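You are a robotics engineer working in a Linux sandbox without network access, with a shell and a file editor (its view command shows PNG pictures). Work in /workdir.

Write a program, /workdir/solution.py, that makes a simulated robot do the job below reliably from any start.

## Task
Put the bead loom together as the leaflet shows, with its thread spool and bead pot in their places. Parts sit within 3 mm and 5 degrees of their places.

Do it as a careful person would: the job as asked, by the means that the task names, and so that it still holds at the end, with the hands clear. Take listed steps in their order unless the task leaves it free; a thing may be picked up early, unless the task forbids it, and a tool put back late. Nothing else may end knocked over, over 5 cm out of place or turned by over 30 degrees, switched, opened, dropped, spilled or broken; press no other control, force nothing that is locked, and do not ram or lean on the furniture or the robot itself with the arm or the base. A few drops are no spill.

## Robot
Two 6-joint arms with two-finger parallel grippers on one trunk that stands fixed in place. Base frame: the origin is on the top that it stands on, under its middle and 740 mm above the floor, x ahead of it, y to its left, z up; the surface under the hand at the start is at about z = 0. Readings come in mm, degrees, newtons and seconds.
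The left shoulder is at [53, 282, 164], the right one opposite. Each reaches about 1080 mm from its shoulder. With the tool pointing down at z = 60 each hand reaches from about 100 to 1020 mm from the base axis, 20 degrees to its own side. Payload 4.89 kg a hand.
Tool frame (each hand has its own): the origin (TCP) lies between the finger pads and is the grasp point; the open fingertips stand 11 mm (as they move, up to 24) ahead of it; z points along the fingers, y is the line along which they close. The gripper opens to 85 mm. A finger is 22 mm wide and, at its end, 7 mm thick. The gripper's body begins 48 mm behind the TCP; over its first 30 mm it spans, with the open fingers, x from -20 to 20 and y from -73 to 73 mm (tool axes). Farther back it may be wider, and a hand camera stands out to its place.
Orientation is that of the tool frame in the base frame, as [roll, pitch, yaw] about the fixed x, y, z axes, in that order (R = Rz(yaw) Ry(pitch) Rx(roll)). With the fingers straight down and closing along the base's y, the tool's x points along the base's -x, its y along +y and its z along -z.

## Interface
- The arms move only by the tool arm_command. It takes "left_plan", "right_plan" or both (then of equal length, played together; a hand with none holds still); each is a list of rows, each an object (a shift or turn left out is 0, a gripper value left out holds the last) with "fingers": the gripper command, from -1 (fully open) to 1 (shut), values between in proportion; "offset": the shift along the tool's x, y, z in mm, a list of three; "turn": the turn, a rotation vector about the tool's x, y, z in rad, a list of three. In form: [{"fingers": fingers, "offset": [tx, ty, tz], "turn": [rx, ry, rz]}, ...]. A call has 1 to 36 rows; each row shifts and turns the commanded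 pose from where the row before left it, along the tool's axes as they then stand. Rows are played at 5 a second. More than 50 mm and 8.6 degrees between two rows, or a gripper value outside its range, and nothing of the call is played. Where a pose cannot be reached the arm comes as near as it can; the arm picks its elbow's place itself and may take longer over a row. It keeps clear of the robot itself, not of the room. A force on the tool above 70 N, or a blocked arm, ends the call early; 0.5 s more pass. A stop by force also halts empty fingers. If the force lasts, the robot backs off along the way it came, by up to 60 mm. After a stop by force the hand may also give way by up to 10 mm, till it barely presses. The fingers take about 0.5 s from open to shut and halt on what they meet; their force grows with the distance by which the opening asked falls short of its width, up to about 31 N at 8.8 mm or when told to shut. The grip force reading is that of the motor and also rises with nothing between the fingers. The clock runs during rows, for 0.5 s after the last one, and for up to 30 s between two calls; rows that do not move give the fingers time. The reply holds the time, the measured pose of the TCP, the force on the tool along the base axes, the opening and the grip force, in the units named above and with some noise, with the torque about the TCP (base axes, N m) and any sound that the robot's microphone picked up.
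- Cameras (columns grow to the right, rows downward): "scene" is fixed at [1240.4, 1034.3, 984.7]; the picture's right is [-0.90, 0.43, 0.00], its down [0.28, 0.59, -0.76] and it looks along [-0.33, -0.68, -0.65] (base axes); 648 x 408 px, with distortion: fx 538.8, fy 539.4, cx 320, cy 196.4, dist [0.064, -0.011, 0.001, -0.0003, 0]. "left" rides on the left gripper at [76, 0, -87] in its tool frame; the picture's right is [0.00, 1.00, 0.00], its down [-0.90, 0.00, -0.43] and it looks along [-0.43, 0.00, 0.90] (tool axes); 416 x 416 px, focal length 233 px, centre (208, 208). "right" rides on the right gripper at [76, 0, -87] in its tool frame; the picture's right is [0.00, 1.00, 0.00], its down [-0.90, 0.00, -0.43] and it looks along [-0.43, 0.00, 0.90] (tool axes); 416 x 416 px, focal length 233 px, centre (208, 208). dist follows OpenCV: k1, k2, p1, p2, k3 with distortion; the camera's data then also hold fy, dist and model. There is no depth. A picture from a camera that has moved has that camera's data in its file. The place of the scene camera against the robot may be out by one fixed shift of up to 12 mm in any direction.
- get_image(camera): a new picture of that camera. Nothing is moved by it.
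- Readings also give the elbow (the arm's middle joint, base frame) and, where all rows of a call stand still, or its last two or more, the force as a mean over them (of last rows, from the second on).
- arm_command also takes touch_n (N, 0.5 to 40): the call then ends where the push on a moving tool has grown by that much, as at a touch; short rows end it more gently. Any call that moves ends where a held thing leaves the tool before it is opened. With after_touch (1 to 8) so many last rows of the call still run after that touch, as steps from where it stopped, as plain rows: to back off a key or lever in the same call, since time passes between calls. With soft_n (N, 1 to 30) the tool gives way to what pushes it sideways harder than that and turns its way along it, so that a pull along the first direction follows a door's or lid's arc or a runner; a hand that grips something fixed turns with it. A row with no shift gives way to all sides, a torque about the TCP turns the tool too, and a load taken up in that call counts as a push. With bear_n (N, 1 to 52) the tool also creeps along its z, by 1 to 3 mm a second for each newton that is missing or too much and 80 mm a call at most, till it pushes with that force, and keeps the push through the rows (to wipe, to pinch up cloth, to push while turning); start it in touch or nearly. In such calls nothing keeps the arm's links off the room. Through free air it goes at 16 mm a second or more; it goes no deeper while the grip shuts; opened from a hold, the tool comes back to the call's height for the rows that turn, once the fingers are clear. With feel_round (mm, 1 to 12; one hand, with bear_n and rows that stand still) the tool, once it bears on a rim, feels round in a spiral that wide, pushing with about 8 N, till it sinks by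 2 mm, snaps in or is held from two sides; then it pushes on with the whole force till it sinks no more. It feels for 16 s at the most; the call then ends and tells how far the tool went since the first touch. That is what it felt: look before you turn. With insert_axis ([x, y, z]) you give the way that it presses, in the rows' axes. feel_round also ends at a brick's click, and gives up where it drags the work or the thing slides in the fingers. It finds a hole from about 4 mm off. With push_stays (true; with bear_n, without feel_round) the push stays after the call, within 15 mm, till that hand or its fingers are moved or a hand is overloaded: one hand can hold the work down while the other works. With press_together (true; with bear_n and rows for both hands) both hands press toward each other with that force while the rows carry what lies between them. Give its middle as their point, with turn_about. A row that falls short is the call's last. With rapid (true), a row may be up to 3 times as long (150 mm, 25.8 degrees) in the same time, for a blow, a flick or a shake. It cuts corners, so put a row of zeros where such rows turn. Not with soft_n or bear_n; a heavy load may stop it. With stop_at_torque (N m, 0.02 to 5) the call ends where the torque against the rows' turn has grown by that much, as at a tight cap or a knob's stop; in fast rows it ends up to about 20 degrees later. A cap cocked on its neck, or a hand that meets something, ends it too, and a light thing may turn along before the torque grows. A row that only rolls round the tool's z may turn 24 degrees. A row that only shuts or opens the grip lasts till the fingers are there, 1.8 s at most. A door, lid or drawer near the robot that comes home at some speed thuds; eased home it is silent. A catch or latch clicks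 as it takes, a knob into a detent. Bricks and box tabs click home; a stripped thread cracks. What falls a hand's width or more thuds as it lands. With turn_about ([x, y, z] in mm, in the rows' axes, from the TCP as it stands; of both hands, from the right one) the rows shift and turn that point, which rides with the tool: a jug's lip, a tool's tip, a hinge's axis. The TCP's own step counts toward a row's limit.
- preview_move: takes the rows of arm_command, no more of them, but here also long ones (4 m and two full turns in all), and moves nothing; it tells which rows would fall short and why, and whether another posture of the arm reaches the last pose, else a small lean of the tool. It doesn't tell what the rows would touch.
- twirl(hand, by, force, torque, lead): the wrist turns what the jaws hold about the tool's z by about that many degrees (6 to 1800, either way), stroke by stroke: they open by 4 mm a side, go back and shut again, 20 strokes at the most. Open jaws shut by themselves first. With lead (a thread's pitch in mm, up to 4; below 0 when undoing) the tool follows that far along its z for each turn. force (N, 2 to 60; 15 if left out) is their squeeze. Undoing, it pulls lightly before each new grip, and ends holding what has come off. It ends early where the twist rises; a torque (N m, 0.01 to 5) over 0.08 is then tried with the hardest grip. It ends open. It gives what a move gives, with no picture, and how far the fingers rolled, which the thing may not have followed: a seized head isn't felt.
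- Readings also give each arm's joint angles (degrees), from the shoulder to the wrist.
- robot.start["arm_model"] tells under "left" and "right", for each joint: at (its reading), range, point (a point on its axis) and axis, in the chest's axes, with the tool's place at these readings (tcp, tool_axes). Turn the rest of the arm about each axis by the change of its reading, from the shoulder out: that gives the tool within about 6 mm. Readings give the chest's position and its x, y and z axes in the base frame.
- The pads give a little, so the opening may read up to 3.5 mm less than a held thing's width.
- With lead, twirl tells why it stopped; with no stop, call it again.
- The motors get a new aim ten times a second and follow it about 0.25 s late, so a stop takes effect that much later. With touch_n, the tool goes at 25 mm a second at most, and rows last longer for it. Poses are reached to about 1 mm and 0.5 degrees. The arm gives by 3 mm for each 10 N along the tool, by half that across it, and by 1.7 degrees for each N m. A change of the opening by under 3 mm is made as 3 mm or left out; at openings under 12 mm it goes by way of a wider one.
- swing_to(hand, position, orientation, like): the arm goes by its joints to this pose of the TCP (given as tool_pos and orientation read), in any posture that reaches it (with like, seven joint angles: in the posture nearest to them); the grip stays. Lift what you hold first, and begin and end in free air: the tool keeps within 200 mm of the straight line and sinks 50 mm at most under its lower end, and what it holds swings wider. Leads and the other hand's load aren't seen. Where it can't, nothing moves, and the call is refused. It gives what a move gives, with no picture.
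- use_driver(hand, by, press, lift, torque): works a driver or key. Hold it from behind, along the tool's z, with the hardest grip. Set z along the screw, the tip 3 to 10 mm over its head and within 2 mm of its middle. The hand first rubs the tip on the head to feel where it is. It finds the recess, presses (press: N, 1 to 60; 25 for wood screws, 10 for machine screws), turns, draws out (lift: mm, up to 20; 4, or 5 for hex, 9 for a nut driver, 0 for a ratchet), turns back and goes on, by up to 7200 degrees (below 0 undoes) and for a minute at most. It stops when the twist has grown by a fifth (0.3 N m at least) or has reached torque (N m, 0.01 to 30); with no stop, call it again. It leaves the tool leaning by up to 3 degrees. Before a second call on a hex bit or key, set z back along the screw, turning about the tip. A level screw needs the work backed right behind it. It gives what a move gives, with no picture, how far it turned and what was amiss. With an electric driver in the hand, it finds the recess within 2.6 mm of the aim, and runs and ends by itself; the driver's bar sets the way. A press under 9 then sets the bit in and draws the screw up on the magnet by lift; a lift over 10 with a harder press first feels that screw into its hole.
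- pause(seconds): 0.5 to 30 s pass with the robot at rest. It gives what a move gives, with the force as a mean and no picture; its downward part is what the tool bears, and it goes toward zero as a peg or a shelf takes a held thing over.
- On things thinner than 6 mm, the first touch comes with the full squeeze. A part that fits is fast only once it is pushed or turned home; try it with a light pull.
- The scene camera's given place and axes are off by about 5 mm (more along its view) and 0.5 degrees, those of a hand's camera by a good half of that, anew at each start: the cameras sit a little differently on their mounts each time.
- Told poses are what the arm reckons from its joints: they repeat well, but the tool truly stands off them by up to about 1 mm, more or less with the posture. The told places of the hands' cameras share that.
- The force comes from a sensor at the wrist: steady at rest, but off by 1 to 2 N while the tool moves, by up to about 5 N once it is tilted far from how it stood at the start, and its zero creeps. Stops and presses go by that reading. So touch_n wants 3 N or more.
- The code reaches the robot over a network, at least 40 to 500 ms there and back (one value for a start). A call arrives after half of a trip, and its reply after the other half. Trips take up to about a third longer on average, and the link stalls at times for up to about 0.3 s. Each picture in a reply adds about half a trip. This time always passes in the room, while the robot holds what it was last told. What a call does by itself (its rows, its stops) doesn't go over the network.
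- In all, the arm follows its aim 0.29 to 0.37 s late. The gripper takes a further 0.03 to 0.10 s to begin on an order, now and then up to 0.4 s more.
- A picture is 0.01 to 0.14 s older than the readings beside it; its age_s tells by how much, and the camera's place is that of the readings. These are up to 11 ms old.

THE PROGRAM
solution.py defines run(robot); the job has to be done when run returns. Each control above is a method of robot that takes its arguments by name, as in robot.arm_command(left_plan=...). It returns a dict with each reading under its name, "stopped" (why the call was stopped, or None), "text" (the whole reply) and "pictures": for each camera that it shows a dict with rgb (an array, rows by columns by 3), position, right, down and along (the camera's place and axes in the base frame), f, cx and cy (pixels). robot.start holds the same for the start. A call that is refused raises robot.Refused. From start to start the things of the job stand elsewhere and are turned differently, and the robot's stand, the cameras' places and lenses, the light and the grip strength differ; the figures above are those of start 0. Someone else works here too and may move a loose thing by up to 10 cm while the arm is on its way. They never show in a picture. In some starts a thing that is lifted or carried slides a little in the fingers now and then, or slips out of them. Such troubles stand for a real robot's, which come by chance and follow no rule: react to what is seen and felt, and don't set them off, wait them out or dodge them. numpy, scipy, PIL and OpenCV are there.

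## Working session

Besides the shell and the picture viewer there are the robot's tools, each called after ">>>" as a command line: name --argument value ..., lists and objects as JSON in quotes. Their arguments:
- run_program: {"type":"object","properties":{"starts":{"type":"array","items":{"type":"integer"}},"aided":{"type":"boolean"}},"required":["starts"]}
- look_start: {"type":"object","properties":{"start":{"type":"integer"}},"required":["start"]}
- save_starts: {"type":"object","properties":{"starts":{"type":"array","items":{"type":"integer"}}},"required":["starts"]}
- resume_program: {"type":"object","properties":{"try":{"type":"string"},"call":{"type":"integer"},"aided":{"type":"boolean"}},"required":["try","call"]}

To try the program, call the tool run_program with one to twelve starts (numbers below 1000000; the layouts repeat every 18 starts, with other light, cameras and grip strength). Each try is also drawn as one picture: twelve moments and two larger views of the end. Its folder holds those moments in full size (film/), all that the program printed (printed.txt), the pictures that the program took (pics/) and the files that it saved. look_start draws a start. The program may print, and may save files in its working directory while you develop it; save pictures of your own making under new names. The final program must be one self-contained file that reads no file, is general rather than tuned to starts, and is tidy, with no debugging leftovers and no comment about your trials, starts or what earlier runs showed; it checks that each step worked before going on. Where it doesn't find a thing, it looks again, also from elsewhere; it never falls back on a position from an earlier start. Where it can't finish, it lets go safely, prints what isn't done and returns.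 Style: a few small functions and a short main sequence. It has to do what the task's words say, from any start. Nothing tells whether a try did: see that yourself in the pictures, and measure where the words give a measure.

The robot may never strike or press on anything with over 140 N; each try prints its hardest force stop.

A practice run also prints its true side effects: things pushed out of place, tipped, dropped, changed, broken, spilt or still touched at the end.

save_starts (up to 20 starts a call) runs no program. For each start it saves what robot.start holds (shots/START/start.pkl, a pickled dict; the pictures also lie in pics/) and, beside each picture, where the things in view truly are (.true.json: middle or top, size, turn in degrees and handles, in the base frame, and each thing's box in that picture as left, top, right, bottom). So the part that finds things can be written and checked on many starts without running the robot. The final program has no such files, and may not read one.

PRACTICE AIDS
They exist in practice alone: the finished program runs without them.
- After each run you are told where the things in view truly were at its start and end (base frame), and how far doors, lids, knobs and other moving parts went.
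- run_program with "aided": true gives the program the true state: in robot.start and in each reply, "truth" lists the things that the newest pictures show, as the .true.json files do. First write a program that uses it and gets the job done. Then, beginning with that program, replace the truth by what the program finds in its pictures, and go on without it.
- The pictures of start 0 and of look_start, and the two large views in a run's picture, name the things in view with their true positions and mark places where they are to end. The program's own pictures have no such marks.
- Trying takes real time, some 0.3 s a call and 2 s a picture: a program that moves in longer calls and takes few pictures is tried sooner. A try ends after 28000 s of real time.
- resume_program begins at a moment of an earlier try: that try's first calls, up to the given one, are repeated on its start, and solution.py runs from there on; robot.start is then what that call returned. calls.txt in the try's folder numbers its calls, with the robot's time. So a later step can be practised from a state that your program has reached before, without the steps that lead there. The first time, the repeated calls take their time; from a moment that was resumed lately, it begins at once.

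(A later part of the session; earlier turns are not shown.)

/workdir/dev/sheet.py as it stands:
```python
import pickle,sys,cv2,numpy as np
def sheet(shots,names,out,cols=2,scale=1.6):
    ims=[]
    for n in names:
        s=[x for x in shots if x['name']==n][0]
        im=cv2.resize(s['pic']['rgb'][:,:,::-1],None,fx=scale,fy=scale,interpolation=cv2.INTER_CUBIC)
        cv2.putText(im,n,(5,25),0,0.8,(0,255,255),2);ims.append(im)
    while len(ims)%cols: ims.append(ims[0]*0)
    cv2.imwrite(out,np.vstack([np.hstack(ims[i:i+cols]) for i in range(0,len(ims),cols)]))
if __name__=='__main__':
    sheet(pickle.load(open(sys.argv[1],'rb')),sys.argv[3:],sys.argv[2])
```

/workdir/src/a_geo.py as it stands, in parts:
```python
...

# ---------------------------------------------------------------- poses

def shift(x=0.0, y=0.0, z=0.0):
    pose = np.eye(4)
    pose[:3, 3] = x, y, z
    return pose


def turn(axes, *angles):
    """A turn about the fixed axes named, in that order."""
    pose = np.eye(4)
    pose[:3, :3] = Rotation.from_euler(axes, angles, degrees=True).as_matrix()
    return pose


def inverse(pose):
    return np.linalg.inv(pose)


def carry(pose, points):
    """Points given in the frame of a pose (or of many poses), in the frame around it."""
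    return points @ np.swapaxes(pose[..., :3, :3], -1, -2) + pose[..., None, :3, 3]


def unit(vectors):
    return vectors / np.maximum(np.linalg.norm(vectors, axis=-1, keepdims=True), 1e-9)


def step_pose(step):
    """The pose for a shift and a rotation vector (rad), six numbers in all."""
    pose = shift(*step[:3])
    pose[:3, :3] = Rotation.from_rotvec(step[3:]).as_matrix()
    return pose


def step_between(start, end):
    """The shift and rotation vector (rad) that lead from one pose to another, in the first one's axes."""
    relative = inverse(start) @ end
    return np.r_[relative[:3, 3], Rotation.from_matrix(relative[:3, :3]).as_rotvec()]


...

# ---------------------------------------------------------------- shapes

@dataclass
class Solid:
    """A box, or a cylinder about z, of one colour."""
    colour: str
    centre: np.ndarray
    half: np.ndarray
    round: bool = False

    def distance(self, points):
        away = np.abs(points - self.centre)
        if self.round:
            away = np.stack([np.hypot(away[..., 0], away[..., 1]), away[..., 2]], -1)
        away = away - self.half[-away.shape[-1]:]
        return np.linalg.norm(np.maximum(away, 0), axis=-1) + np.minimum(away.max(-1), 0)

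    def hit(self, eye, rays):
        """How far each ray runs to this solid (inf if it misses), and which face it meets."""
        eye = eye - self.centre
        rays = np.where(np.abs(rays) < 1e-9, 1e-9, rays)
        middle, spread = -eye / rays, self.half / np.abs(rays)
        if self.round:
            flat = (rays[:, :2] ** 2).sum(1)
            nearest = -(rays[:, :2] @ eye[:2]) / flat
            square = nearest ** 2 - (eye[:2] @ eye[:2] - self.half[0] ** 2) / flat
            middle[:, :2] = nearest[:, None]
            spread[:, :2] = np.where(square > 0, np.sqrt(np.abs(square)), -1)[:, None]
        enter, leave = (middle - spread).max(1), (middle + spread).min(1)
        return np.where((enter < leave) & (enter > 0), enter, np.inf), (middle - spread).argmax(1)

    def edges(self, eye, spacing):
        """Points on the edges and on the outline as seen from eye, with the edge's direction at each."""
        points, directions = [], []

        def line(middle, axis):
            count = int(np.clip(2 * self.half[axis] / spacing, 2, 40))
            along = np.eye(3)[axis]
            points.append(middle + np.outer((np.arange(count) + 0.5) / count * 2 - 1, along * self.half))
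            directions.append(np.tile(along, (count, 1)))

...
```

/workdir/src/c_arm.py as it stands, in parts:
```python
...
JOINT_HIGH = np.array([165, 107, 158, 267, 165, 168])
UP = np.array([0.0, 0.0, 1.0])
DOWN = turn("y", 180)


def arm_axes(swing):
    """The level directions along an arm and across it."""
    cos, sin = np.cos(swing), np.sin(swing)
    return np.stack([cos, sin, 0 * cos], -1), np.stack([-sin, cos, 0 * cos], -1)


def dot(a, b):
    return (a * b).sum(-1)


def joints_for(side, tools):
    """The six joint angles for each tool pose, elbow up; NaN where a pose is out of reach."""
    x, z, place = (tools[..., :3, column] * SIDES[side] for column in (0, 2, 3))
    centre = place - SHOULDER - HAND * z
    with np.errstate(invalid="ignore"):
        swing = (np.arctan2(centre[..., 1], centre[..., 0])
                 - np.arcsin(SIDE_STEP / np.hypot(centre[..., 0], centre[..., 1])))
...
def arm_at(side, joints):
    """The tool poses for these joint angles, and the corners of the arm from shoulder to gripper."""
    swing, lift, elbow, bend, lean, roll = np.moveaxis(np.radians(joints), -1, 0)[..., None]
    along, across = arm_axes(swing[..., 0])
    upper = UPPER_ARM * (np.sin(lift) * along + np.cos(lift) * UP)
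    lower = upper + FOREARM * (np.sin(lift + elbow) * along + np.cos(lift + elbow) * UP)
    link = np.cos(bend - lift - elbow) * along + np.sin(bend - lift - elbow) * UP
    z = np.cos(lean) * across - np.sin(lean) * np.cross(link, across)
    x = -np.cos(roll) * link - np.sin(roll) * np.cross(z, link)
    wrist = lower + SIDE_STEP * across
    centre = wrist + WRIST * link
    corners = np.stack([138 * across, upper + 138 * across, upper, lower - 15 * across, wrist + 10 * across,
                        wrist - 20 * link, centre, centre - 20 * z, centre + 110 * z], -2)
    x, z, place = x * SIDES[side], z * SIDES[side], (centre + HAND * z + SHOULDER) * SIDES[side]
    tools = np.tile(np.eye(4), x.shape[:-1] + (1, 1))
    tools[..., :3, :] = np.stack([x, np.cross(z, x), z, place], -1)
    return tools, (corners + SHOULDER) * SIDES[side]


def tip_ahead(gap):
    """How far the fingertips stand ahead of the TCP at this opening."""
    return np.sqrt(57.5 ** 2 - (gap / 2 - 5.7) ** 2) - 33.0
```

>>> run_program --starts '[4]' --aided true

```text
start 4: the program ran to its end; ended at 128 s after 76 calls; force stops 0; side effects: none; picture: runs/005_start4/film.png
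truly, at the start (base frame, mm): loom base middle [875.0, -15.0, 26.0], turned -90.0 degrees; notched side plate middle [934.0, -385.0, 46.0], turned 18.0 degrees; notched side plate middle [920.0, -341.0, 46.0], turned 18.0 degrees; notched side plate middle [906.0, -297.0, 46.0], turned 18.0 degrees; notched side plate middle [892.0, -254.0, 46.0], turned 18.0 degrees; wooden roller middle [794.0, 337.0, 11.0], turned 78.0 degrees; steel warp bar middle [894.0, 182.0, 6.0], turned -90.0 degrees; wooden roller middle [793.0, 267.0, 11.0], turned -82.0 degrees; steel warp bar middle [868.0, 440.0, 6.0], turned -73.0 degrees; purple thread spool middle [1023.0, -231.0, 19.0], turned 141.0 degrees; orange bead pot middle [747.0, 198.0, 18.0], turned 24.0 degrees; leaflet middle [537.0, -260.0, 133.0], turned 106.0 degrees; leaflet middle [554.0, 235.0, 133.0], turned -90.0 degrees; blue gemstone middle [308.0, 217.0, 13.0], turned -90.0 degrees; slotted stand middle [913.0, -319.0, 8.0], turned 108.0 degrees; green gemstone middle [250.0, 216.0, 12.0], turned -90.0 degrees
truly, at the end (base frame, mm): loom base middle [875.0, -15.0, 26.0], turned -90.0 degrees; notched side plate middle [934.0, -385.0, 46.0], turned 18.0 degrees; notched side plate middle [920.0, -341.0, 46.0], turned 18.0 degrees; notched side plate middle [906.0, -298.0, 46.0], turned 18.0 degrees; notched side plate middle [834.0, -129.0, 55.0], turned 90.0 degrees; wooden roller middle [794.0, 337.0, 11.0], turned 78.0 degrees; steel warp bar middle [894.0, 182.0, 6.0], turned -90.0 degrees; wooden roller middle [793.0, 267.0, 11.0], turned -82.0 degrees; steel warp bar middle [868.0, 440.0, 6.0], turned -73.0 degrees; purple thread spool middle [1023.0, -231.0, 19.0], turned 141.0 degrees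; orange bead pot middle [747.0, 198.0, 18.0], turned 24.0 degrees; leaflet middle [554.0, 235.0, 133.0], turned -90.0 degrees; roller rest middle [944.0, 293.0, 12.0], turned 106.0 degrees; leaflet middle [537.0, -260.0, 133.0], turned 106.0 degrees; slotted stand middle [913.0, -319.0, 8.0], turned 108.0 degrees
```

```bash
cd /workdir; grep -v "^left\|^right_\|chest" runs/005_start4/log.txt | sed -n 10,34p; python3 - <<'E'
import pickle,cv2,numpy as np,sys
sys.path.insert(0,'dev')
from sheet import sheet
S=pickle.load(open('runs/005_start4/shots.pkl','rb'))
sheet(S,['held1','over','side0','side1','sp1','pot0'],'v/a.png',3,1.2)
E
```

```text
right t 37.1 err [-0.6 -0.1  0.2] [0.1 0.  0.1] stop None
right t 38.6 err [-0.1 -0.3  0.3] [0.1 0.  0.1] stop None
grip 0.2 34.1 0.1 [-0.2, -0.4, -0.1]
right t 43.1 err [-0.2 -0.2  0.4] [0.1 0.  0.1] stop None
grip 1 12.0 42.3 [0.1, -0.6, -0.3]
right t 47.5 err [-0.6 -0.2  0.4] [0.1 0.  0.1] stop None
right t 49.9 err [-0.7  0.   0. ] [-0.1 -0.1 -0.1] stop None
right t 57.4 err [-0.7 -0.2  0. ] [0.  0.  0.1] stop None
right t 60.2 err [-0.4 -0.1  0.1] [0.1 0.  0. ] stop None
right t 68.3 err [-0.7  0.   0.1] [0.2 0.2 0.2] stop None
right t 70.4 err [-0.2  0.2  0.4] [0.2 0.2 0.2] stop None
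right t 72.2 err [-0.2  0.1 23.4] [0.2 0.1 0.2] stop stopped in row 6 (right hand): the force on the tool changed by as much as was asked; the commanded pose now lies on the row's line, as far along as the tool got
time: 72.2
right joints allow a turn about the tool's z of: [250.0, -90.0]
stopped in row 6 (right hand): the force on the tool changed by as much as was asked; the commanded pose now lies on the row's line, as far along as the tool got
mean [-0.3, -0.3, 0.3]
grip 0.45 23.1 0.1 [-0.1, -0.6, 0.0]
right t 76.9 err [ 0.7 -0.4 -0.4] [-0.1 -0.2 -0.3] stop None
right t 80.5 err [ 1.1 -1.2 -0.6] [-0.3  0.  -0.1] stop None
```

View /workdir/v/a.png

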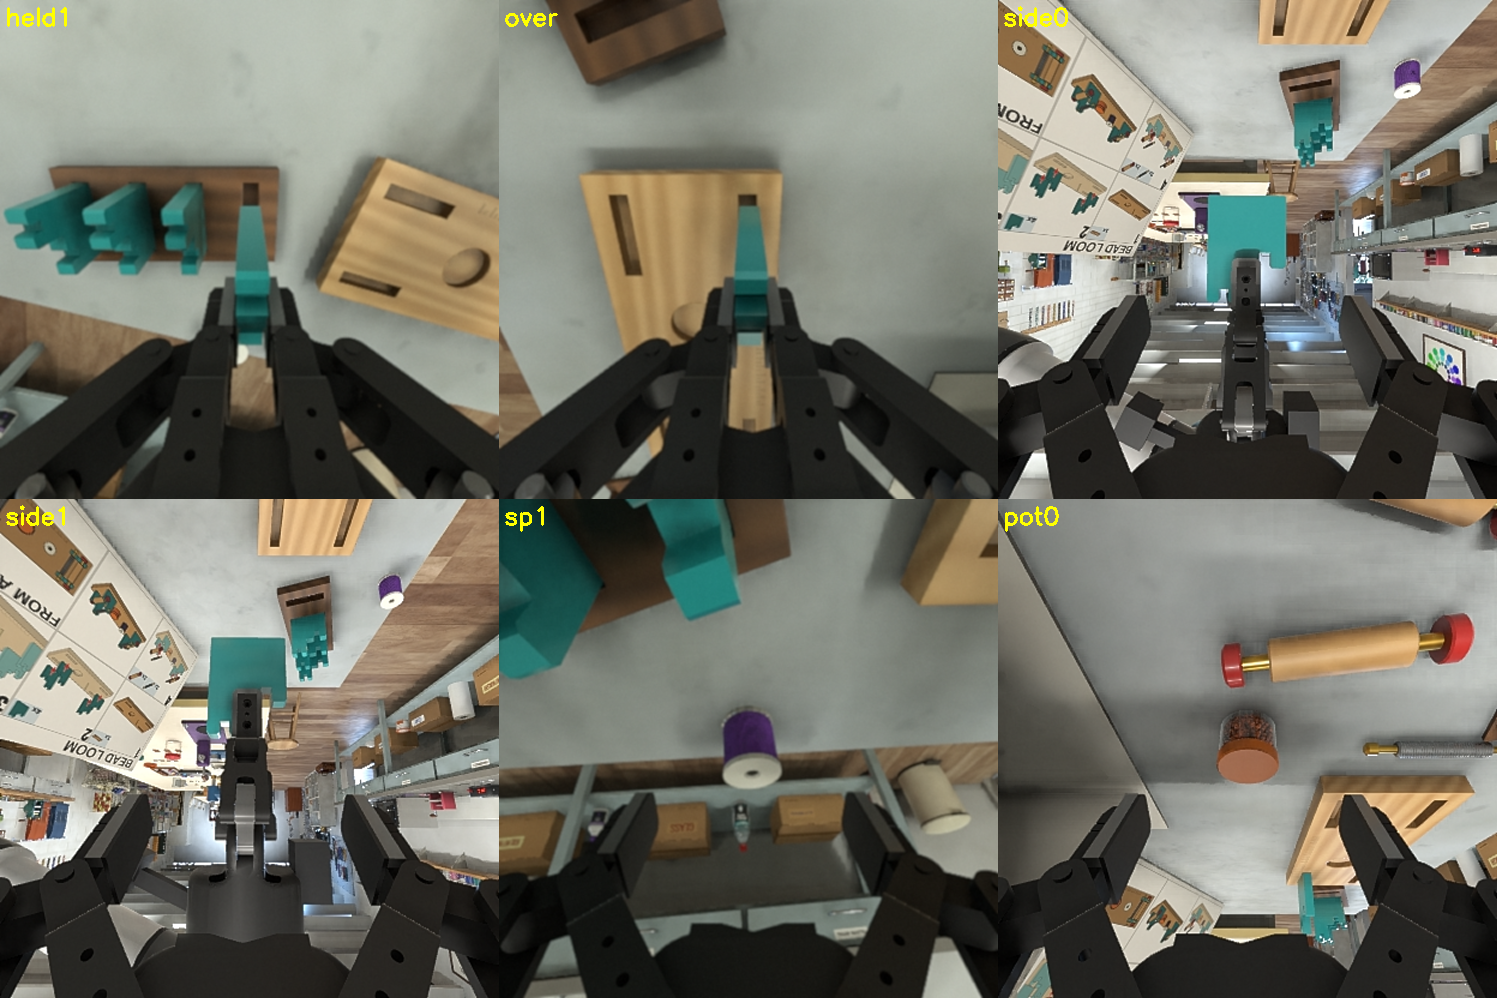

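```bash
cd /workdir; cat > dev/rect.py <<'E'
import pickle,cv2,numpy as np,sys
def rect(p,O,ax,ay,xr,yr,res):
    a,b=np.meshgrid(np.arange(*xr,res),np.arange(*yr,res))
    W=np.array(O)+a[...,None]*np.array(ax)+b[...,None]*np.array(ay)-p['position']
    d=W@p['along']
    u=p['cx']-.5+p['f']*(W@p['right'])/d; v=p['cy']-.5+p['f']*(W@p['down'])/d
    im=cv2.remap(p['rgb'][:,:,::-1],u.astype('f4'),v.astype('f4'),cv2.INTER_CUBIC)
    for k in range(int(np.ceil(xr[0]/10))*10,xr[1],10):
        cv2.putText(im,str(k),(int((k-xr[0])/res)-8,10),0,0.33,(0,0,255))
        for j in range(int(np.ceil(yr[0]/10))*10,yr[1],10):
            cv2.circle(im,(int((k-xr[0])/res),int((j-yr[0])/res)),1,(0,0,255),-1)
    for j in range(int(np.ceil(yr[0]/10))*10,yr[1],10): cv2.putText(im,str(j),(0,int((j-yr[0])/res)+4),0,0.33,(0,0,255))
    return im
E
python3 - <<'E'
import sys;sys.path.insert(0,'dev')
from rect import *
S={s['name']:s for s in pickle.load(open('runs/005_start4/shots.pkl','rb'))}
ims=[]
for n in('side1','side2','side3'):
    T=S[n]['TT']['right']; sg=np.sign(T[:3,1]@(S[n]['pic']['position']-T[:3,3]))
    ims.append(rect(S[n]['pic'],T[:3,3]+6*sg*T[:3,1],T[:3,0],T[:3,2],(-40,40),(-20,85),0.2))
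row1=np.hstack(ims)
ims=[cv2.resize(S[n]['pic']['rgb'][90:290,108:308,::-1],(400,400),interpolation=cv2.INTER_CUBIC) for n in('in','released','after')]
cv2.imwrite('v/a.png',np.vstack([row1,np.hstack(ims)]))
E
```

```text
(no output)
```

View /workdir/v/a.png

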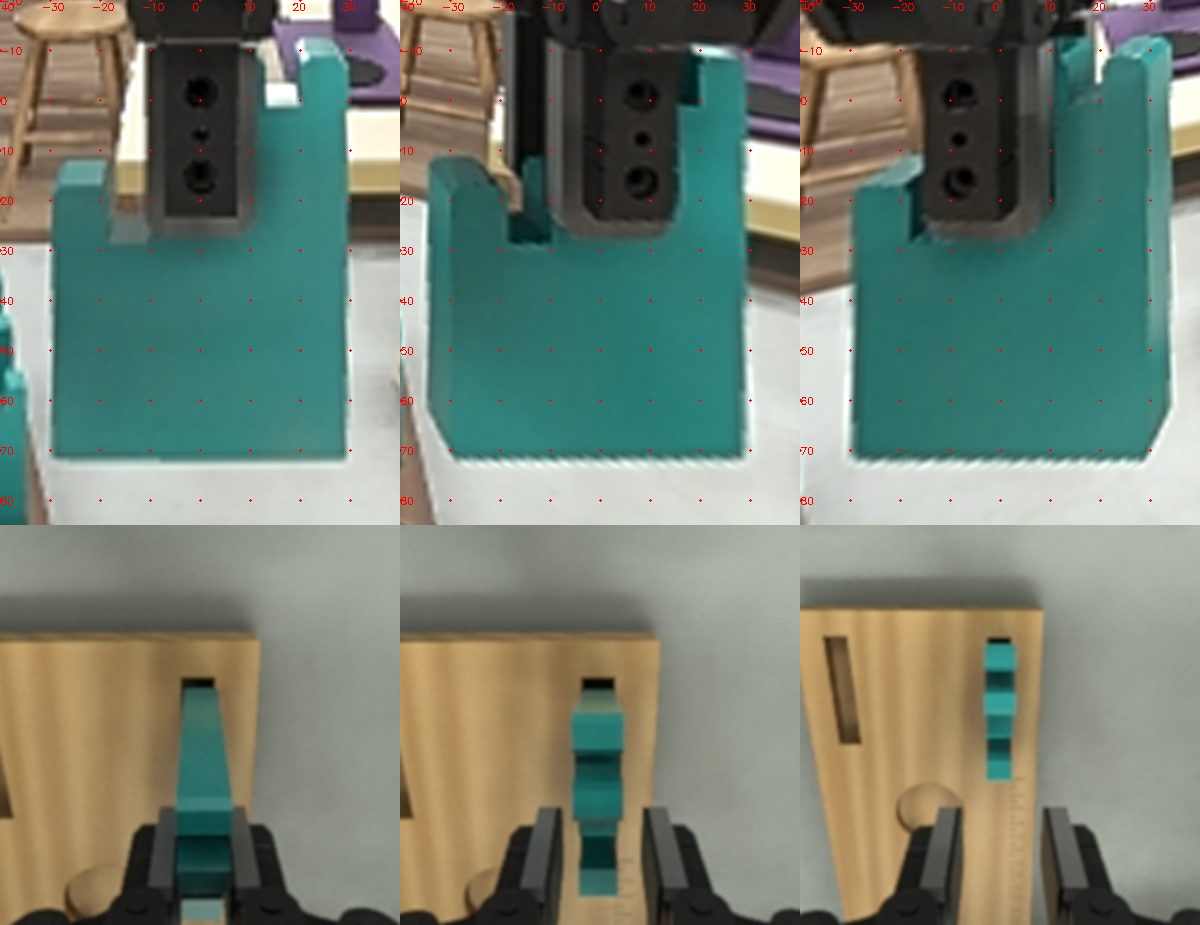

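```bash
cd /workdir/src; python3 - <<'E'
s=open('a_geo.py').read()
s=s[:s.index('# ---------------------------------------------------------------- shapes')]
s+='''# ---------------------------------------------------------------- shapes

@dataclass
class Solid:
    """A box, or a cylinder about its own z, of one colour."""
    colour: str
    pose: np.ndarray
    half: np.ndarray
    round: bool = False

    def distance(self, points):
        """How far points lie outside it; below zero inside."""
        away = np.abs((points - self.pose[:3, 3]) @ self.pose[:3, :3])
        if self.round:
            away = np.stack([np.hypot(away[:, 0], away[:, 1]), away[:, 2]], 1)
        away = away - self.half[-away.shape[1]:]
        return np.linalg.norm(np.maximum(away, 0), axis=1) + np.minimum(away.max(1), 0)

    def hit(self, eye, rays):
        """How far each ray runs to it (inf if it misses), and along which axis the face it meets lies."""
        eye, rays = (eye - self.pose[:3, 3]) @ self.pose[:3, :3], rays @ self.pose[:3, :3] + 1e-9
        middle, spread = -eye / rays, self.half / np.abs(rays)
        if self.round:
            flat = (rays[:, :2] ** 2).sum(1)
            nearest = -(rays[:, :2] @ eye[:2]) / flat
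            square = nearest ** 2 - (eye[:2] @ eye[:2] - self.half[0] ** 2) / flat
            middle[:, :2] = nearest[:, None]
            spread[:, :2] = np.where(square > 0, np.sqrt(np.abs(square)), -1)[:, None]
        enter, leave = (middle - spread).max(1), (middle + spread).min(1)
        return np.where((enter < leave) & (enter > 0), enter, np.inf), (middle - spread).argmax(1)

    def edges(self, eye, spacing):
        """Points on its edges and on its outline as seen from eye, and the edge's direction at each."""
        points, directions, lines = [], [], []
        if self.round:
            radius = self.half[0]
            count = int(np.clip(2 * np.pi * radius / spacing, 12, 60))
            rim = radial(np.linspace(0, 2 * np.pi, count, endpoint=False))
            points += [radius * rim + side * self.half * UP for side in (-1, 1)]
            directions += [np.cross(UP, rim)] * 2
            x, y, _ = (eye - self.pose[:3, 3]) @ self.pose[:3, :3]
            grazing = np.arccos(min(1, radius / np.hypot(x, y)))
            lines = [(radius * radial(np.arctan2(y, x) + side * grazing), 2) for side in (-1, 1)]
        else:
            for axis, a, b in product(range(3), (-1, 1), (-1, 1)):
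                lines.append((np.roll([0, a, b], axis) * self.half, axis))
        for middle, axis in lines:
            count = int(np.clip(2 * self.half[axis] / spacing, 1, 40))
            along = np.eye(3)[axis]
            points.append(middle + np.outer((2 * np.arange(count) + 1) / count - 1, along * self.half))
            directions.append(np.tile(along, (count, 1)))
        return carry(self.pose, np.vstack(points)), np.vstack(directions) @ self.pose[:3, :3].T

    def at(self, pose):
        return Solid(self.colour, pose @ self.pose, self.half, self.round)


def box(colour, xs, ys, zs):
    ends = np.sort(np.array([xs, ys, zs], float), axis=1)
    return Solid(colour, shift(*ends.mean(1)), np.diff(ends)[:, 0] / 2)


def drum(colour, diameter, zs, x=0.0):
    return Solid(colour, shift(x, 0, np.mean(zs)), np.array([diameter, diameter, np.ptp(zs)]) / 2, True)


def cast(solids, eye, points):
    """For the line of sight through each point: how far it runs, the solid it meets and which face."""
    rays = unit(points - eye)
    runs, faces = np.array([solid.hit(eye, rays) for solid in solids]).transpose(1, 0, 2)
    first, each = runs.argmin(0), np.arange(len(rays))
    return runs[first, each], np.where(np.isfinite(runs.min(0)), first, -1), faces[first, each]
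'''
s=s.replace('''def step_pose(''','''def dot(a, b):
    return (a * b).sum(-1)


def radial(angle):
    """Level unit vectors at these angles (rad)."""
    return np.stack([np.cos(angle), np.sin(angle), np.zeros_like(angle)], -1)


def step_pose(''').replace('''# ---------------------------------------------------------------- poses
''','''# ---------------------------------------------------------------- poses

UP = np.array([0.0, 0.0, 1.0])

''')
open('a_geo.py','w').write(s)
s=open('c_arm.py').read()
s=s.replace('''def dot(a, b):
    return (a * b).sum(-1)


''','').replace("UP = np.array([0.0, 0.0, 1.0])\n","")
s=s.replace('''def arm_axes(swing):
    """The level directions along an arm and across it."""
    cos, sin = np.cos(swing), np.sin(swing)
    return np.stack([cos, sin, 0 * cos], -1), np.stack([-sin, cos, 0 * cos], -1)


''','').replace("arm_axes(swing)","radial(swing), radial(swing + np.pi / 2)").replace("arm_axes(swing[..., 0])","radial(swing[..., 0]), radial(swing[..., 0] + np.pi / 2)")
s+='''

def link_bar(start, end, width):
    """A link of the gripper between two pivots, given by their y and z."""
    (y0, z0), (y1, z1) = start, end
    pose = shift(0, (y0 + y1) / 2, (z0 + z1) / 2) @ turn("x", np.degrees(np.arctan2(z1 - z0, y1 - y0)))
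    return Solid("black", pose, np.array([width / 2, np.hypot(y1 - y0, z1 - z0) / 2 + 5, 6]))


def finger_solids(gap):
    """Pads and links of both fingers in the tool's frame."""
    y, z = gap / 2, tip_ahead(gap)
    knuckle, heel = (y + 7.5, z - 44), (y + 26, z - 51)
    crank = (np.interp(gap, (0, 45, 85), (55, 63, 64)), np.interp(gap, (0, 45, 85), (-62, -73, -85)))
    finger = [box("black", (-11, 11), (y, y + 7), (z - 38, z)),
              box("black", (-7, 7), (y + 7, y + 13), (z - 38, z - 6)),
              link_bar(knuckle, heel, 27), link_bar((13, -76), knuckle, 38), link_bar(heel, crank, 35)]
    return finger + [solid.at(turn("z", 180)) for solid in finger]


PALM = [box("black", (-15, 15), (-22, 22), (-70, -48)), box("black", (-20, 20), (-43, 43), (-102, -66)),
        drum("black", 76, (-160, -102))]
CAMERA_HOUSINGS = [box("black", (62, 94), (-22, 22), (-115, -81)), box("black", (-57, -30), (-18, 18), (-120, -81))]
'''
open('c_arm.py','w').write(s)
E
cat > b_kit.py <<'E'


# ---------------------------------------------------------------- the kit

BASE_TOP, SLOT_X, SLOT_Y = 20.0, 112.0, 43.0
PEG_X, WELL_X = -35.0, 35.0


def rod(body, diameter, axle, cap, cap_diameter):
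    ends = [solid for side in (-1, 1) for solid in (drum("brass", axle, (side * 35, side * 50)),
                                                    drum(cap, cap_diameter, (side * 50, side * 59)))]
    return [drum(body, diameter, (-35, 35))] + ends


def comb(*teeth):
    return [box("teal", (left, right), (-6, 6), (0, top)) for left, right, top in teeth]


SHAPES = {
    "base": [box("wood", (-155, 155), (-64, 64), (0, BASE_TOP)), drum("brass", 6, (BASE_TOP, 52), PEG_X),
             drum("well", 40, (BASE_TOP - 1, BASE_TOP + 0.01), WELL_X)]
            + [box("slot", (x - 31, x + 31), (y - 7, y + 7), (BASE_TOP - 1, BASE_TOP + 0.01))
               for x in (-SLOT_X, SLOT_X) for y in (-SLOT_Y, SLOT_Y)],
    "plate": comb((-30, -19, 55), (-19, -9, 44), (-9, 3, 55), (3, 12.5, 82), (12.5, 20, 71), (20, 30, 82)),
    "roller": rod("wood", 22, 8, "red", 23),
    "bar": rod("steel", 12, 6, "brass", 10),
    "spool": [drum("purple", 28, (2, 36)), drum("white", 30, (0, 2)), drum("white", 30, (36, 38))],
    "pot": [drum("orange", 40, (27, 35)), drum("glass", 38, (0, 27))],
    "stand": [box("walnut", (-92, 92), (-42, 42), (0, 15))],
    "rest": [box("walnut", (-94, 94), (-50, 50), (0, 6))],
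}


@dataclass(eq=False)
class Thing:
    kind: str
    pose: np.ndarray

    def solids(self):
        return [solid.at(self.pose) for solid in SHAPES[self.kind]]
E
cat > d_see.py <<'E'


# ---------------------------------------------------------------- seeing

COLOURS = {"table": (160, 160, 160), "black": (30, 30, 30), "wood": (215, 165, 100), "walnut": (105, 70, 50),
           "slot": (115, 85, 50), "well": (170, 130, 80), "teal": (30, 125, 120), "red": (165, 35, 40),
           "brass": (185, 140, 35), "steel": (140, 140, 145), "orange": (220, 110, 45),
           "purple": (80, 40, 125), "white": (215, 210, 205), "glass": (135, 115, 105)}
OPPONENT = np.array([[1, -1, 0], [0.5, 0.5, -1], [0.12, 0.12, 0.12]], np.float32)


class View:
    """A picture with its camera; mount corrects the camera's given place."""

    def __init__(self, picture, mount=np.eye(4), gripper=()):
        self.given = shift(*picture["position"])
        axes = np.stack([picture["right"], picture["down"], picture["along"]], 1)
        self.given[:3, :3] = Rotation.from_matrix(axes).as_matrix()
        self.pose = self.given @ mount
        self.focus = np.array([picture["f"], picture.get("fy", picture["f"])])
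        self.centre = np.array([picture["cx"], picture["cy"]]) - 0.5
        self.bend = np.asarray(picture.get("dist", np.zeros(5)))
        self.gripper = list(gripper)
        self.rgb = balanced(picture["rgb"])
        self.tones = self.rgb @ OPPONENT.T

    @property
    def eye(self):
        return self.pose[:3, 3]

    def project(self, points):
        local = (points - self.eye) @ self.pose[:3, :3]
        x, y = np.moveaxis(np.clip(local[..., :2] / np.maximum(local[..., 2:], 1), -1.5, 1.5), -1, 0)
        k1, k2, p1, p2, k3 = self.bend
        square = x * x + y * y
        scale = 1 + square * (k1 + square * (k2 + square * k3)) + 2 * p1 * y + 2 * p2 * x
        return np.stack([x * scale + p2 * square, y * scale + p1 * square], -1) * self.focus + self.centre

    def shows(self, pixels, margin=2):
        return ((pixels > margin) & (pixels < np.array(self.rgb.shape[1::-1]) - 1 - margin)).all(-1)


def balanced(rgb):
    """The picture scaled so that its grey parts, which are mostly table, have the table's colour."""
    rgb = rgb.astype(np.float32)
    pixels = rgb[::3, ::3].reshape(-1, 3)
    pixels = pixels[pixels.min(1) > 50]
    grey = np.ones(3, np.float32)
    for tolerance in (0.3, 0.15, 0.08):
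        cast_off = pixels / grey
        near = np.ptp(cast_off, axis=1) < tolerance * cast_off.max(1)
        if near.sum() > 50:
            grey = np.median(pixels[near], axis=0)
    return rgb * (160 / grey)


def sample(image, pixels):
    pixels = pixels.astype(np.float32)
    return cv2.remap(image, pixels[..., 0], pixels[..., 1], cv2.INTER_CUBIC, borderMode=cv2.BORDER_REPLICATE)


@dataclass
class Edges:
    """Points on a thing's edges that a view should show, and what should lie on their two sides."""
    points: np.ndarray       # in the thing's frame
    directions: np.ndarray
    contrast: np.ndarray     # the expected change of tone across the edge; zero where only the shading changes


def visible_edges(thing, view, others):
    own = thing.solids()
    solids = own + [solid for other in others if other is not thing for solid in other.solids()] + view.gripper
    pixel = np.linalg.norm(thing.pose[:3, 3] - view.eye) / view.focus[0]
    points, directions = map(np.vstack, zip(*[solid.edges(view.eye, 3 * pixel) for solid in own]))
    ranges = np.linalg.norm(points - view.eye, axis=1)
    keep = view.shows(view.project(points), 6) & (cast(solids, view.eye, points)[0] > ranges - 0.4)
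    keep &= np.linalg.norm(np.cross(directions, unit(points - view.eye)), axis=1) > 0.25
    points, directions, ranges = points[keep], directions[keep], ranges[keep]
    across = unit(np.cross(points - view.eye, directions)) * ranges[:, None] / view.focus[0]
    beside = points + np.array([-2.2, -0.6, 0.6, 2.2])[:, None, None] * across
    runs, met, faces = (found.reshape(4, -1) for found in cast(solids, view.eye, beside.reshape(-1, 3)))
    names = np.array([solid.colour for solid in solids] + ["table"])[met]
    tones = np.array([COLOURS[solid.colour] for solid in solids] + [COLOURS["table"]])[met] @ OPPONENT.T
    clean = (names[0] == names[1]) & (names[2] == names[3]) & (faces[0] == faces[1]) & (faces[2] == faces[3])
    keep = clean & ((names[1] != names[2]) | (faces[1] != faces[2]))
    contrast = tones[2] - tones[1]
    contrast[np.linalg.norm(contrast, axis=1) < 22] = 0
    return Edges(carry(inverse(thing.pose), points[keep]), directions[keep] @ thing.pose[:3, :3], contrast[keep])


def match_edges(edges, pose, view, reach):
    """Looks across each edge for its step in the picture.

    Gives the points, the way across in pixels per mm, how far off the step lies in pixels, and its weight.
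    """
    points, directions = carry(pose, edges.points), edges.directions @ pose[:3, :3].T
    pixels = view.project(points)
    slopes = np.stack([view.project(points + 0.1 * axis) - pixels for axis in np.eye(3)], -1) / 0.1
    along = unit(np.einsum("nij,nj->ni", slopes, directions))
    normal = along[:, ::-1] * [-1, 1]
    offsets = np.arange(-reach - 1, reach + 1.01, 0.5)
    lines = pixels[:, None] + offsets[:, None] * normal[:, None]
    profile = sum(sample(view.tones, lines + side * along[:, None]) for side in (-1, 0, 1)) / 3
    change, offsets = profile[:, 2:] - profile[:, :-2], offsets[1:-1]
    known = edges.contrast.any(1)
    strength = np.where(known[:, None], dot(change, unit(edges.contrast)[:, None]), np.linalg.norm(change, axis=2))
    before, here, after = strength[:, :-2], strength[:, 1:-1], strength[:, 2:]
    peaks = np.where((here >= before) & (here > after), np.maximum(here, 0), 0)
    best = np.arange(len(points)), (peaks * np.exp(-0.7 * (offsets[1:-1] / reach) ** 2)).argmax(1)
    bulge = np.maximum(2 * here[best] - before[best] - after[best], 1e-6)
    off = offsets[1:-1][best[1]] + np.clip(0.25 * (after[best] - before[best]) / bulge, -0.25, 0.25)
    weight = np.clip((peaks[best] - 2) / 8, 0, 1) * np.where(known, 1, 0.4) * view.shows(pixels)
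    return points, np.einsum("nij,ni->nj", slopes, normal), off, weight


def motion_terms(points, pull, frame):
    """How a small step of a frame, in its own axes, moves points along pull."""
    axes = frame[:3, :3]
    return np.hstack([pull @ axes, np.cross(points - frame[:3, 3], pull) @ axes])
E
cat > ../dev/lib.py <<'E'
import glob,pickle,os
_src=''.join(open(f).read() for f in sorted(glob.glob('/workdir/src/*.py')))
exec(compile(_src,'/workdir/solution_all.py','exec'))
open('/workdir/solution_all.py','w').write(_src)
def overlay(view,things,others=(),scale=3,crop=True,reach=3):
    im=cv2.resize(np.clip(view.rgb,0,255).astype('u1')[:,:,::-1],None,fx=scale,fy=scale,interpolation=cv2.INTER_CUBIC)
    allp=[]
    for t in things:
        e=visible_edges(t,view,others)
        if not len(e.points): continue
        P,g,off,w=match_edges(e,t.pose,view,reach)
        px=(view.project(P)+.5)*scale-.5; allp.append(px)
        for p,o,ww in zip(px,off,w):
            c=(255,0,0) if ww<0.1 else (0,255,0) if abs(o)<0.7 else (0,0,255)
            cv2.circle(im,(int(round(p[0])),int(round(p[1]))),1,c,-1)
    if crop and allp:
        a=np.vstack(allp); lo=np.maximum(a.min(0)-25,0).astype(int); hi=(a.max(0)+25).astype(int)
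        im=im[lo[1]:hi[1],lo[0]:hi[0]]
    return im
def tile(ims,out,cell=(400,400),cols=3):
    o=[]
    for im in ims:
        s=min(cell[0]/im.shape[1],cell[1]/im.shape[0])
        im=cv2.resize(im,None,fx=s,fy=s,interpolation=cv2.INTER_AREA if s<1 else cv2.INTER_LINEAR)[:cell[1],:cell[0]]
        c=np.zeros((cell[1],cell[0],3),'u1');c[:im.shape[0],:im.shape[1]]=im;o.append(c)
    while len(o)%cols:o.append(o[0]*0)
    cv2.imwrite(out,np.vstack([np.hstack(o[i:i+cols]) for i in range(0,len(o),cols)]))
E
cat > ../dev/measure.py <<'E'
from lib import *
np.set_printoptions(precision=2,suppress=True,linewidth=170)
def load(run):
    out={}
    for s in pickle.load(open(f'/workdir/runs/{run}/shots.pkl','rb')):
        gap=s.get('gap',{}).get(s['hand'],85.3)
        v=View(s['pic'],gripper=[x.at(s['T']) for x in finger_solids(gap)+PALM]); v.hand=s['hand']; v.T=s['T']; v.s=s
        out[s['name']]=v
    return out
A=load('003_start4');B=load('005_start4')
mount={'left':np.eye(4),'right':np.eye(4)}
def setm():
    for v in list(A.values())+list(B.values()): v.pose=v.given@mount[v.hand]
def bundle(thing,views,make,p0,sig,free_pose,cal=True,others=(),reaches=(8,6,4,3,2,2,2)):
    """fit pose + mounts + shape parameters (finite differences on edge points)"""
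    p=np.array(p0,float)
    for reach in reaches:
        SHAPES[thing.kind]=make(*p); setm()
        rows=[];rs=[];ws=[]
        for v in views:
            e=visible_edges(thing,v,others)
            if not len(e.points): continue
            P,g,off,w=match_edges(e,thing.pose,v,reach)
            J=np.zeros((len(P),18+len(p)))
            J[:,:6]=motion_terms(P,g,thing.pose)
            k=6 if v.hand=='left' else 12
            if cal: J[:,k:k+6]=-motion_terms(P,g,v.pose)
            S0=make(*p)
            D=np.array([np.abs(s.distance(e.points)) for s in S0])
            # owner: solid for which the point is on an edge
            loc=[(e.points-s.pose[:3,3])/s.half for s in S0]
            sc=np.array([D[i]+ (np.abs(np.hypot(l[:,0],l[:,1])-1)*s.half[0] if s.round else np.sort(np.abs(np.abs(l)-1)*s.half,1)[:,1]) for i,(l,s) in enumerate(zip(loc,S0))])
            own=sc.argmin(0)
            for j in range(len(p)):
                q=p.copy();q[j]+=0.01;S1=make(*q)
                d=np.array([loc[o][i]*S1[o].half+S1[o].pose[:3,3] for i,o in enumerate(own)])-e.points
                J[:,18+j]=dot(d/0.01,g@thing.pose[:3,:3])
            rows.append(J);rs.append(off);ws.append(w)
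        J=np.vstack(rows);r=np.hstack(rs);w0=np.hstack(ws)
        pr=np.r_[free_pose,[3,3,3,.006,.006,.006]*2,sig]
        cur=np.r_[np.zeros(6),step_between(np.eye(4),mount['left'])*cal,step_between(np.eye(4),mount['right'])*cal,p-p0]
        x=np.zeros(len(pr))
        for it in range(6):
            w=w0/(1+((r-J@x)/max(0.4,reach/4))**2)**2
            H=J.T@(J*w[:,None])+np.diag(1/pr**2)
            x=np.linalg.solve(H,J.T@(w*r)-cur/pr**2)
        thing.pose=thing.pose@step_pose(x[:6])
        if cal: mount['left']=mount['left']@step_pose(x[6:12]);mount['right']=mount['right']@step_pose(x[12:18])
        p+=x[18:]
    res=r-J@x
    SHAPES[thing.kind]=make(*p); setm()
    print(thing.kind,'n',len(r),'med res',np.median(np.abs(res[w0>.2])).round(2),'pos',thing.pose[:3,3],'rpy',Rotation.from_matrix(thing.pose[:3,:3]).as_euler('xyz',True))
    import inspect
    print('  ',{n:round(float(a),2) for n,a in zip(inspect.signature(make).parameters,p)})
    return p
def mkbase(L,W,top,sx,sy,sl,sw,px,pd,wx,wd,ph):
    return [box("wood",(-L,L),(-W,W),(0,top)),drum("brass",pd,(top,ph),px),drum("well",wd,(top-1,top+.01),wx)]+[box("slot",(x-sl/2,x+sl/2),(y-sw/2,y+sw/2),(top-1,top+.01)) for x in(-sx,sx) for y in(-sy,sy)]
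base=Thing('base',shift(875,-15,0)@turn('z',-90))
bv=[A[n] for n in('b0','b1','b2','b3','lb0','lb1','lb2')]+[B[n] for n in('b0','b1','b2','b3','b4','lb0','lb1','lb2','lb3','lb4')]
pl=Thing('plate',shift(834,-129,14)@turn('z',-90))
p=bundle(base,bv,mkbase,[155,64,20,112,43,62,14,-35,6,35,40,52],[1,1,3,5,5,3,3,5,2,5,3,1],np.array([5,5,.01,1e-5,1e-5,.05]))
for h in mount: s=step_between(np.eye(4),mount[h]);print(h,s[:3],np.degrees(s[3:]))
if __name__=='__main__': tile([overlay(v,[base]) for v in (A['b1'],A['lb1'],B['b1'],B['lb4'])],'/workdir/v/a.png',(700,560),2)
E
cd ../dev; time python3 measure.py
```

```text
base n 6030 med res 0.26 pos [875.11 -14.87   0.01] rpy [ -0.     0.   -90.29]
   {'L': 156.01, 'W': 64.18, 'top': 18.34, 'sx': 112.66, 'sy': 42.3, 'sl': 60.94, 'sw': 12.51, 'px': -36.08, 'pd': 4.83, 'wx': 36.1, 'wd': 41.59, 'ph': 50.66}
left [ 2.45 -1.02 -3.9 ] [ 0.05 -0.42  0.32]
right [-1.09 -1.33 -6.65] [-0.17  0.17  0.51]
real	0m3.360s
user	0m3.879s
sys	0m0.344s
```

View /workdir/v/a.png

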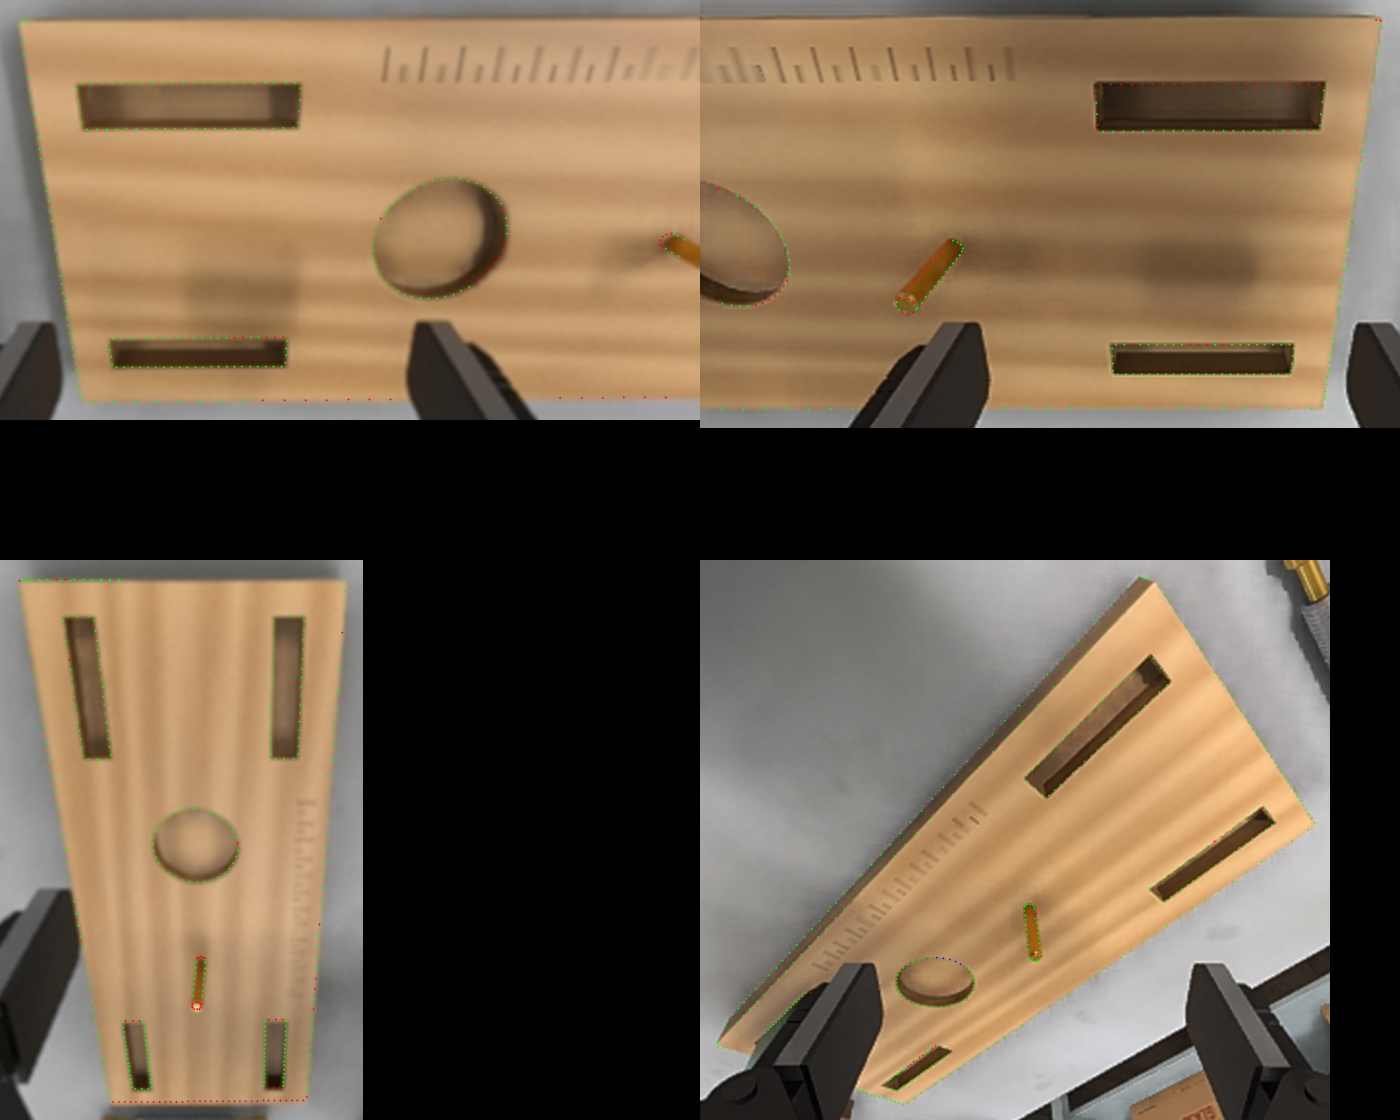

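```bash
cd /workdir/dev; python3 - <<'E'
s=open('measure.py').read()
s=s[:s.index("p=bundle(base")]
s+='''p=bundle(base,bv,mkbase,[155,64,20,112,42,61,13,-36,5,36,42,52],[.001,.001,3,5,5,3,3,5,2,5,3,.01],np.array([5,5,1,1e-5,1e-5,.05]))
for h in mount: s=step_between(np.eye(4),mount[h]);print(h,s[:3],np.degrees(s[3:]))
FREE=np.array([5,5,5,.1,.1,1e-5])
def mkroller(b,d,a,c,cd,L): return [drum('wood',d,(-b,b))]+[x for s in(-1,1) for x in(drum('brass',a,(s*b,s*c)),drum('red',cd,(s*c,s*L)))]
def mkbar(b,d,a,c,cd,L): return [drum('steel',d,(-b,b))]+[x for s in(-1,1) for x in(drum('brass',a,(s*b,s*c)),drum('brass',cd,(s*c,s*L)))]
def lying(x,y,z,yaw): return shift(x,y,z)@turn('z',yaw)@turn('x',90)
rol=Thing('roller',lying(794,337,11.4,78)); rv=[A['roller'],A['pot'],B['rol0'],B['rol1'],A['rest']]
bundle(rol,rv,mkroller,[35,22,8,50,23,59],[3]*6,FREE,False,reaches=(5,4,3,2,2,2))
rol2=Thing('roller',lying(793,267,11.4,-82)); rv2=[A['roller'],A['pot'],B['pot0'],A['bar'],A['rest'],B['bar0']]
bundle(rol2,rv2,mkroller,[35,22,8,50,23,59],[3]*6,FREE,False,reaches=(5,4,3,2,2,2))
bar=Thing('bar',lying(868,440,6,-73)); 
bundle(bar,[A['bar2'],B['bar1'],B['bar2'],B['bar3'],A['rest']],mkbar,[35,12,6,50,10,59],[3]*6,FREE,False,reaches=(5,4,3,2,2,2))
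bar2=Thing('bar',lying(894,182,6,-90)); 
bundle(bar2,[A['bar'],B['bar0'],A['lb1'],A['rest']],mkbar,[35,12,6,50,10,59],[3]*6,FREE,False,[base],reaches=(5,4,3,2,2,2))
UPR=np.array([5,5,.3,1e-5,1e-5,1e-5])
def mkspool(d,fd,f,h): return [drum("purple",d,(f,h-f)),drum("white",fd,(0,f)),drum("white",fd,(h-f,h))]
sp=Thing('spool',shift(1023,-231,0))
bundle(sp,[B['sp0'],B['sp1'],A['pl1'],A['pl2'],A['pl3']],mkspool,[28,30,2,38],[3,3,1,2],UPR,False,reaches=(5,4,3,2,2,2))
def mkpot(d,gd,l,h): return [drum("orange",d,(l,h)),drum("glass",gd,(0,l))]
pot=Thing('pot',shift(747,198,0))
bundle(pot,[B['pot0'],B['pot1'],A['pot'],A['roller']],mkpot,[40,38,27,35],[3,3,3,2],UPR,False,reaches=(5,4,3,2,2,2))
def mkplate(w,t,a,b,c,d,e,h1,f1,h2,f2): return [box('teal',(l,r),(-t,t),(0,h)) for l,r,h in((-w,a,h1),(a,b,f1),(b,c,h1),(c,d,h2),(d,e,f2),(e,w,h2))]
SHAPES['plate']=mkplate(30,6,-19,-9,3,12.5,20,55,44,82,71)
stand=Thing('stand',shift(913,-319,0)@turn('z',108))
pls=[Thing('plate',stand.pose@shift(x,0,5)@turn('z',90)) for x in(-69,-23,23,69)]
pv=[A[n] for n in('pl0','pl1','pl2','pl3')]+[B['pre'],B['at']]
for p_ in pls[::-1]: bundle(p_,pv,mkplate,[30,6,-19,-9,3,12.5,20,55,44,82,71],[2]*11,np.array([3,3,1,.03,.01,.03]),False,pls+[stand],reaches=(4,3,2,2,2))
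def mkstand(L,W,h): return [box('walnut',(-L,L),(-W,W),(0,h))]
bundle(stand,pv,mkstand,[92,42,15],[1,1,2],np.array([3,3,.3,1e-5,1e-5,.03]),False,pls+[stand],reaches=(4,3,2,2,2))
tile([overlay(A['roller'],[rol],scale=4),overlay(B['bar3'],[bar],scale=4),overlay(B['sp1'],[sp],scale=6),overlay(B['pot0'],[pot],scale=6),overlay(A['pl3'],pls,pls+[stand],scale=4),overlay(A['pl1'],pls,pls+[stand],scale=4)],'/workdir/v/a.png',(500,420),3)
'''
open('measure.py','w').write(s)
E
time python3 measure.py
```

```text
base n 6013 med res 0.29 pos [874.82 -14.79   2.61] rpy [ -0.     0.   -90.28]
   {'L': 155.0, 'W': 64.0, 'top': 16.17, 'sx': 112.31, 'sy': 42.04, 'sl': 60.53, 'sw': 12.44, 'px': -35.7, 'pd': 4.82, 'wx': 36.24, 'wd': 41.24, 'ph': 52.0}
left [ 1.81 -1.14 -3.04] [-0.01 -0.33  0.35]
right [-0.68 -1.41 -5.7 ] [-0.21  0.11  0.44]
roller n 795 med res 0.34 pos [794.82 337.01   9.72] rpy [90.24  0.   77.27]
   {'b': 34.61, 'd': 21.79, 'a': 7.35, 'c': 49.47, 'cd': 21.86, 'L': 58.01}
roller n 811 med res 0.47 pos [793.53 267.2   10.89] rpy [ 90.37   0.   -82.35]
   {'b': 34.69, 'd': 21.59, 'a': 7.57, 'c': 49.38, 'cd': 22.03, 'L': 57.98}
bar n 693 med res 0.24 pos [868.5  440.23   5.3 ] rpy [ 89.97  -0.   -73.11]
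   {'b': 34.37, 'd': 12.23, 'a': 5.69, 'c': 50.1, 'cd': 9.25, 'L': 57.75}
bar n 467 med res 0.25 pos [894.46 181.78   4.83] rpy [ 89.73  -0.   -90.84]
   {'b': 34.69, 'd': 12.34, 'a': 5.55, 'c': 50.07, 'cd': 9.35, 'L': 57.8}
spool n 307 med res 0.26 pos [1020.87 -231.11    0.78] rpy [ 0. -0.  0.]
   {'d': 30.18, 'fd': 32.17, 'f': 3.35, 'h': 37.45}
pot n 302 med res 0.27 pos [747.25 198.41   0.97] rpy [-0.  0.  0.]
   {'d': 40.66, 'gd': 33.89, 'l': 25.13, 'h': 32.18}
plate n 611 med res 0.31 pos [ 891.28 -253.64    4.36] rpy [  -0.04    0.09 -161.76]
   {'w': 29.53, 't': 6.3, 'a': -19.47, 'b': -8.71, 'c': 3.96, 'd': 12.24, 'e': 21.06, 'h1': 54.53, 'f1': 44.04, 'h2': 81.95, 'f2': 71.38}
plate n 719 med res 0.31 pos [ 905.   -297.49    4.35] rpy [  -0.05    0.9  -162.83]
   {'w': 29.64, 't': 6.83, 'a': -19.98, 'b': -9.88, 'c': 3.76, 'd': 11.91, 'e': 19.48, 'h1': 54.44, 'f1': 43.73, 'h2': 81.9, 'f2': 71.76}
plate n 508 med res 0.31 pos [ 917.96 -341.4     4.07] rpy [  -0.57    0.34 -163.17]
   {'w': 29.53, 't': 6.44, 'a': -20.27, 'b': -9.42, 'c': 3.78, 'd': 12.27, 'e': 20.11, 'h1': 54.82, 'f1': 43.35, 'h2': 81.78, 'f2': 71.76}
plate n 410 med res 0.29 pos [ 931.05 -385.03    4.23] rpy [  -0.35   -0.51 -162.75]
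   {'w': 29.42, 't': 5.97, 'a': -19.58, 'b': -9.16, 'c': 4.25, 'd': 12.62, 'e': 20.39, 'h1': 55.44, 'f1': 43.73, 'h2': 81.47, 'f2': 71.29}
stand n 618 med res 0.19 pos [ 911.79 -319.24    0.42] rpy [ -0.   -0.  107.4]
   {'L': 91.31, 'W': 41.34, 'h': 13.71}
real	0m5.479s
user	0m6.202s
sys	0m0.264s
```

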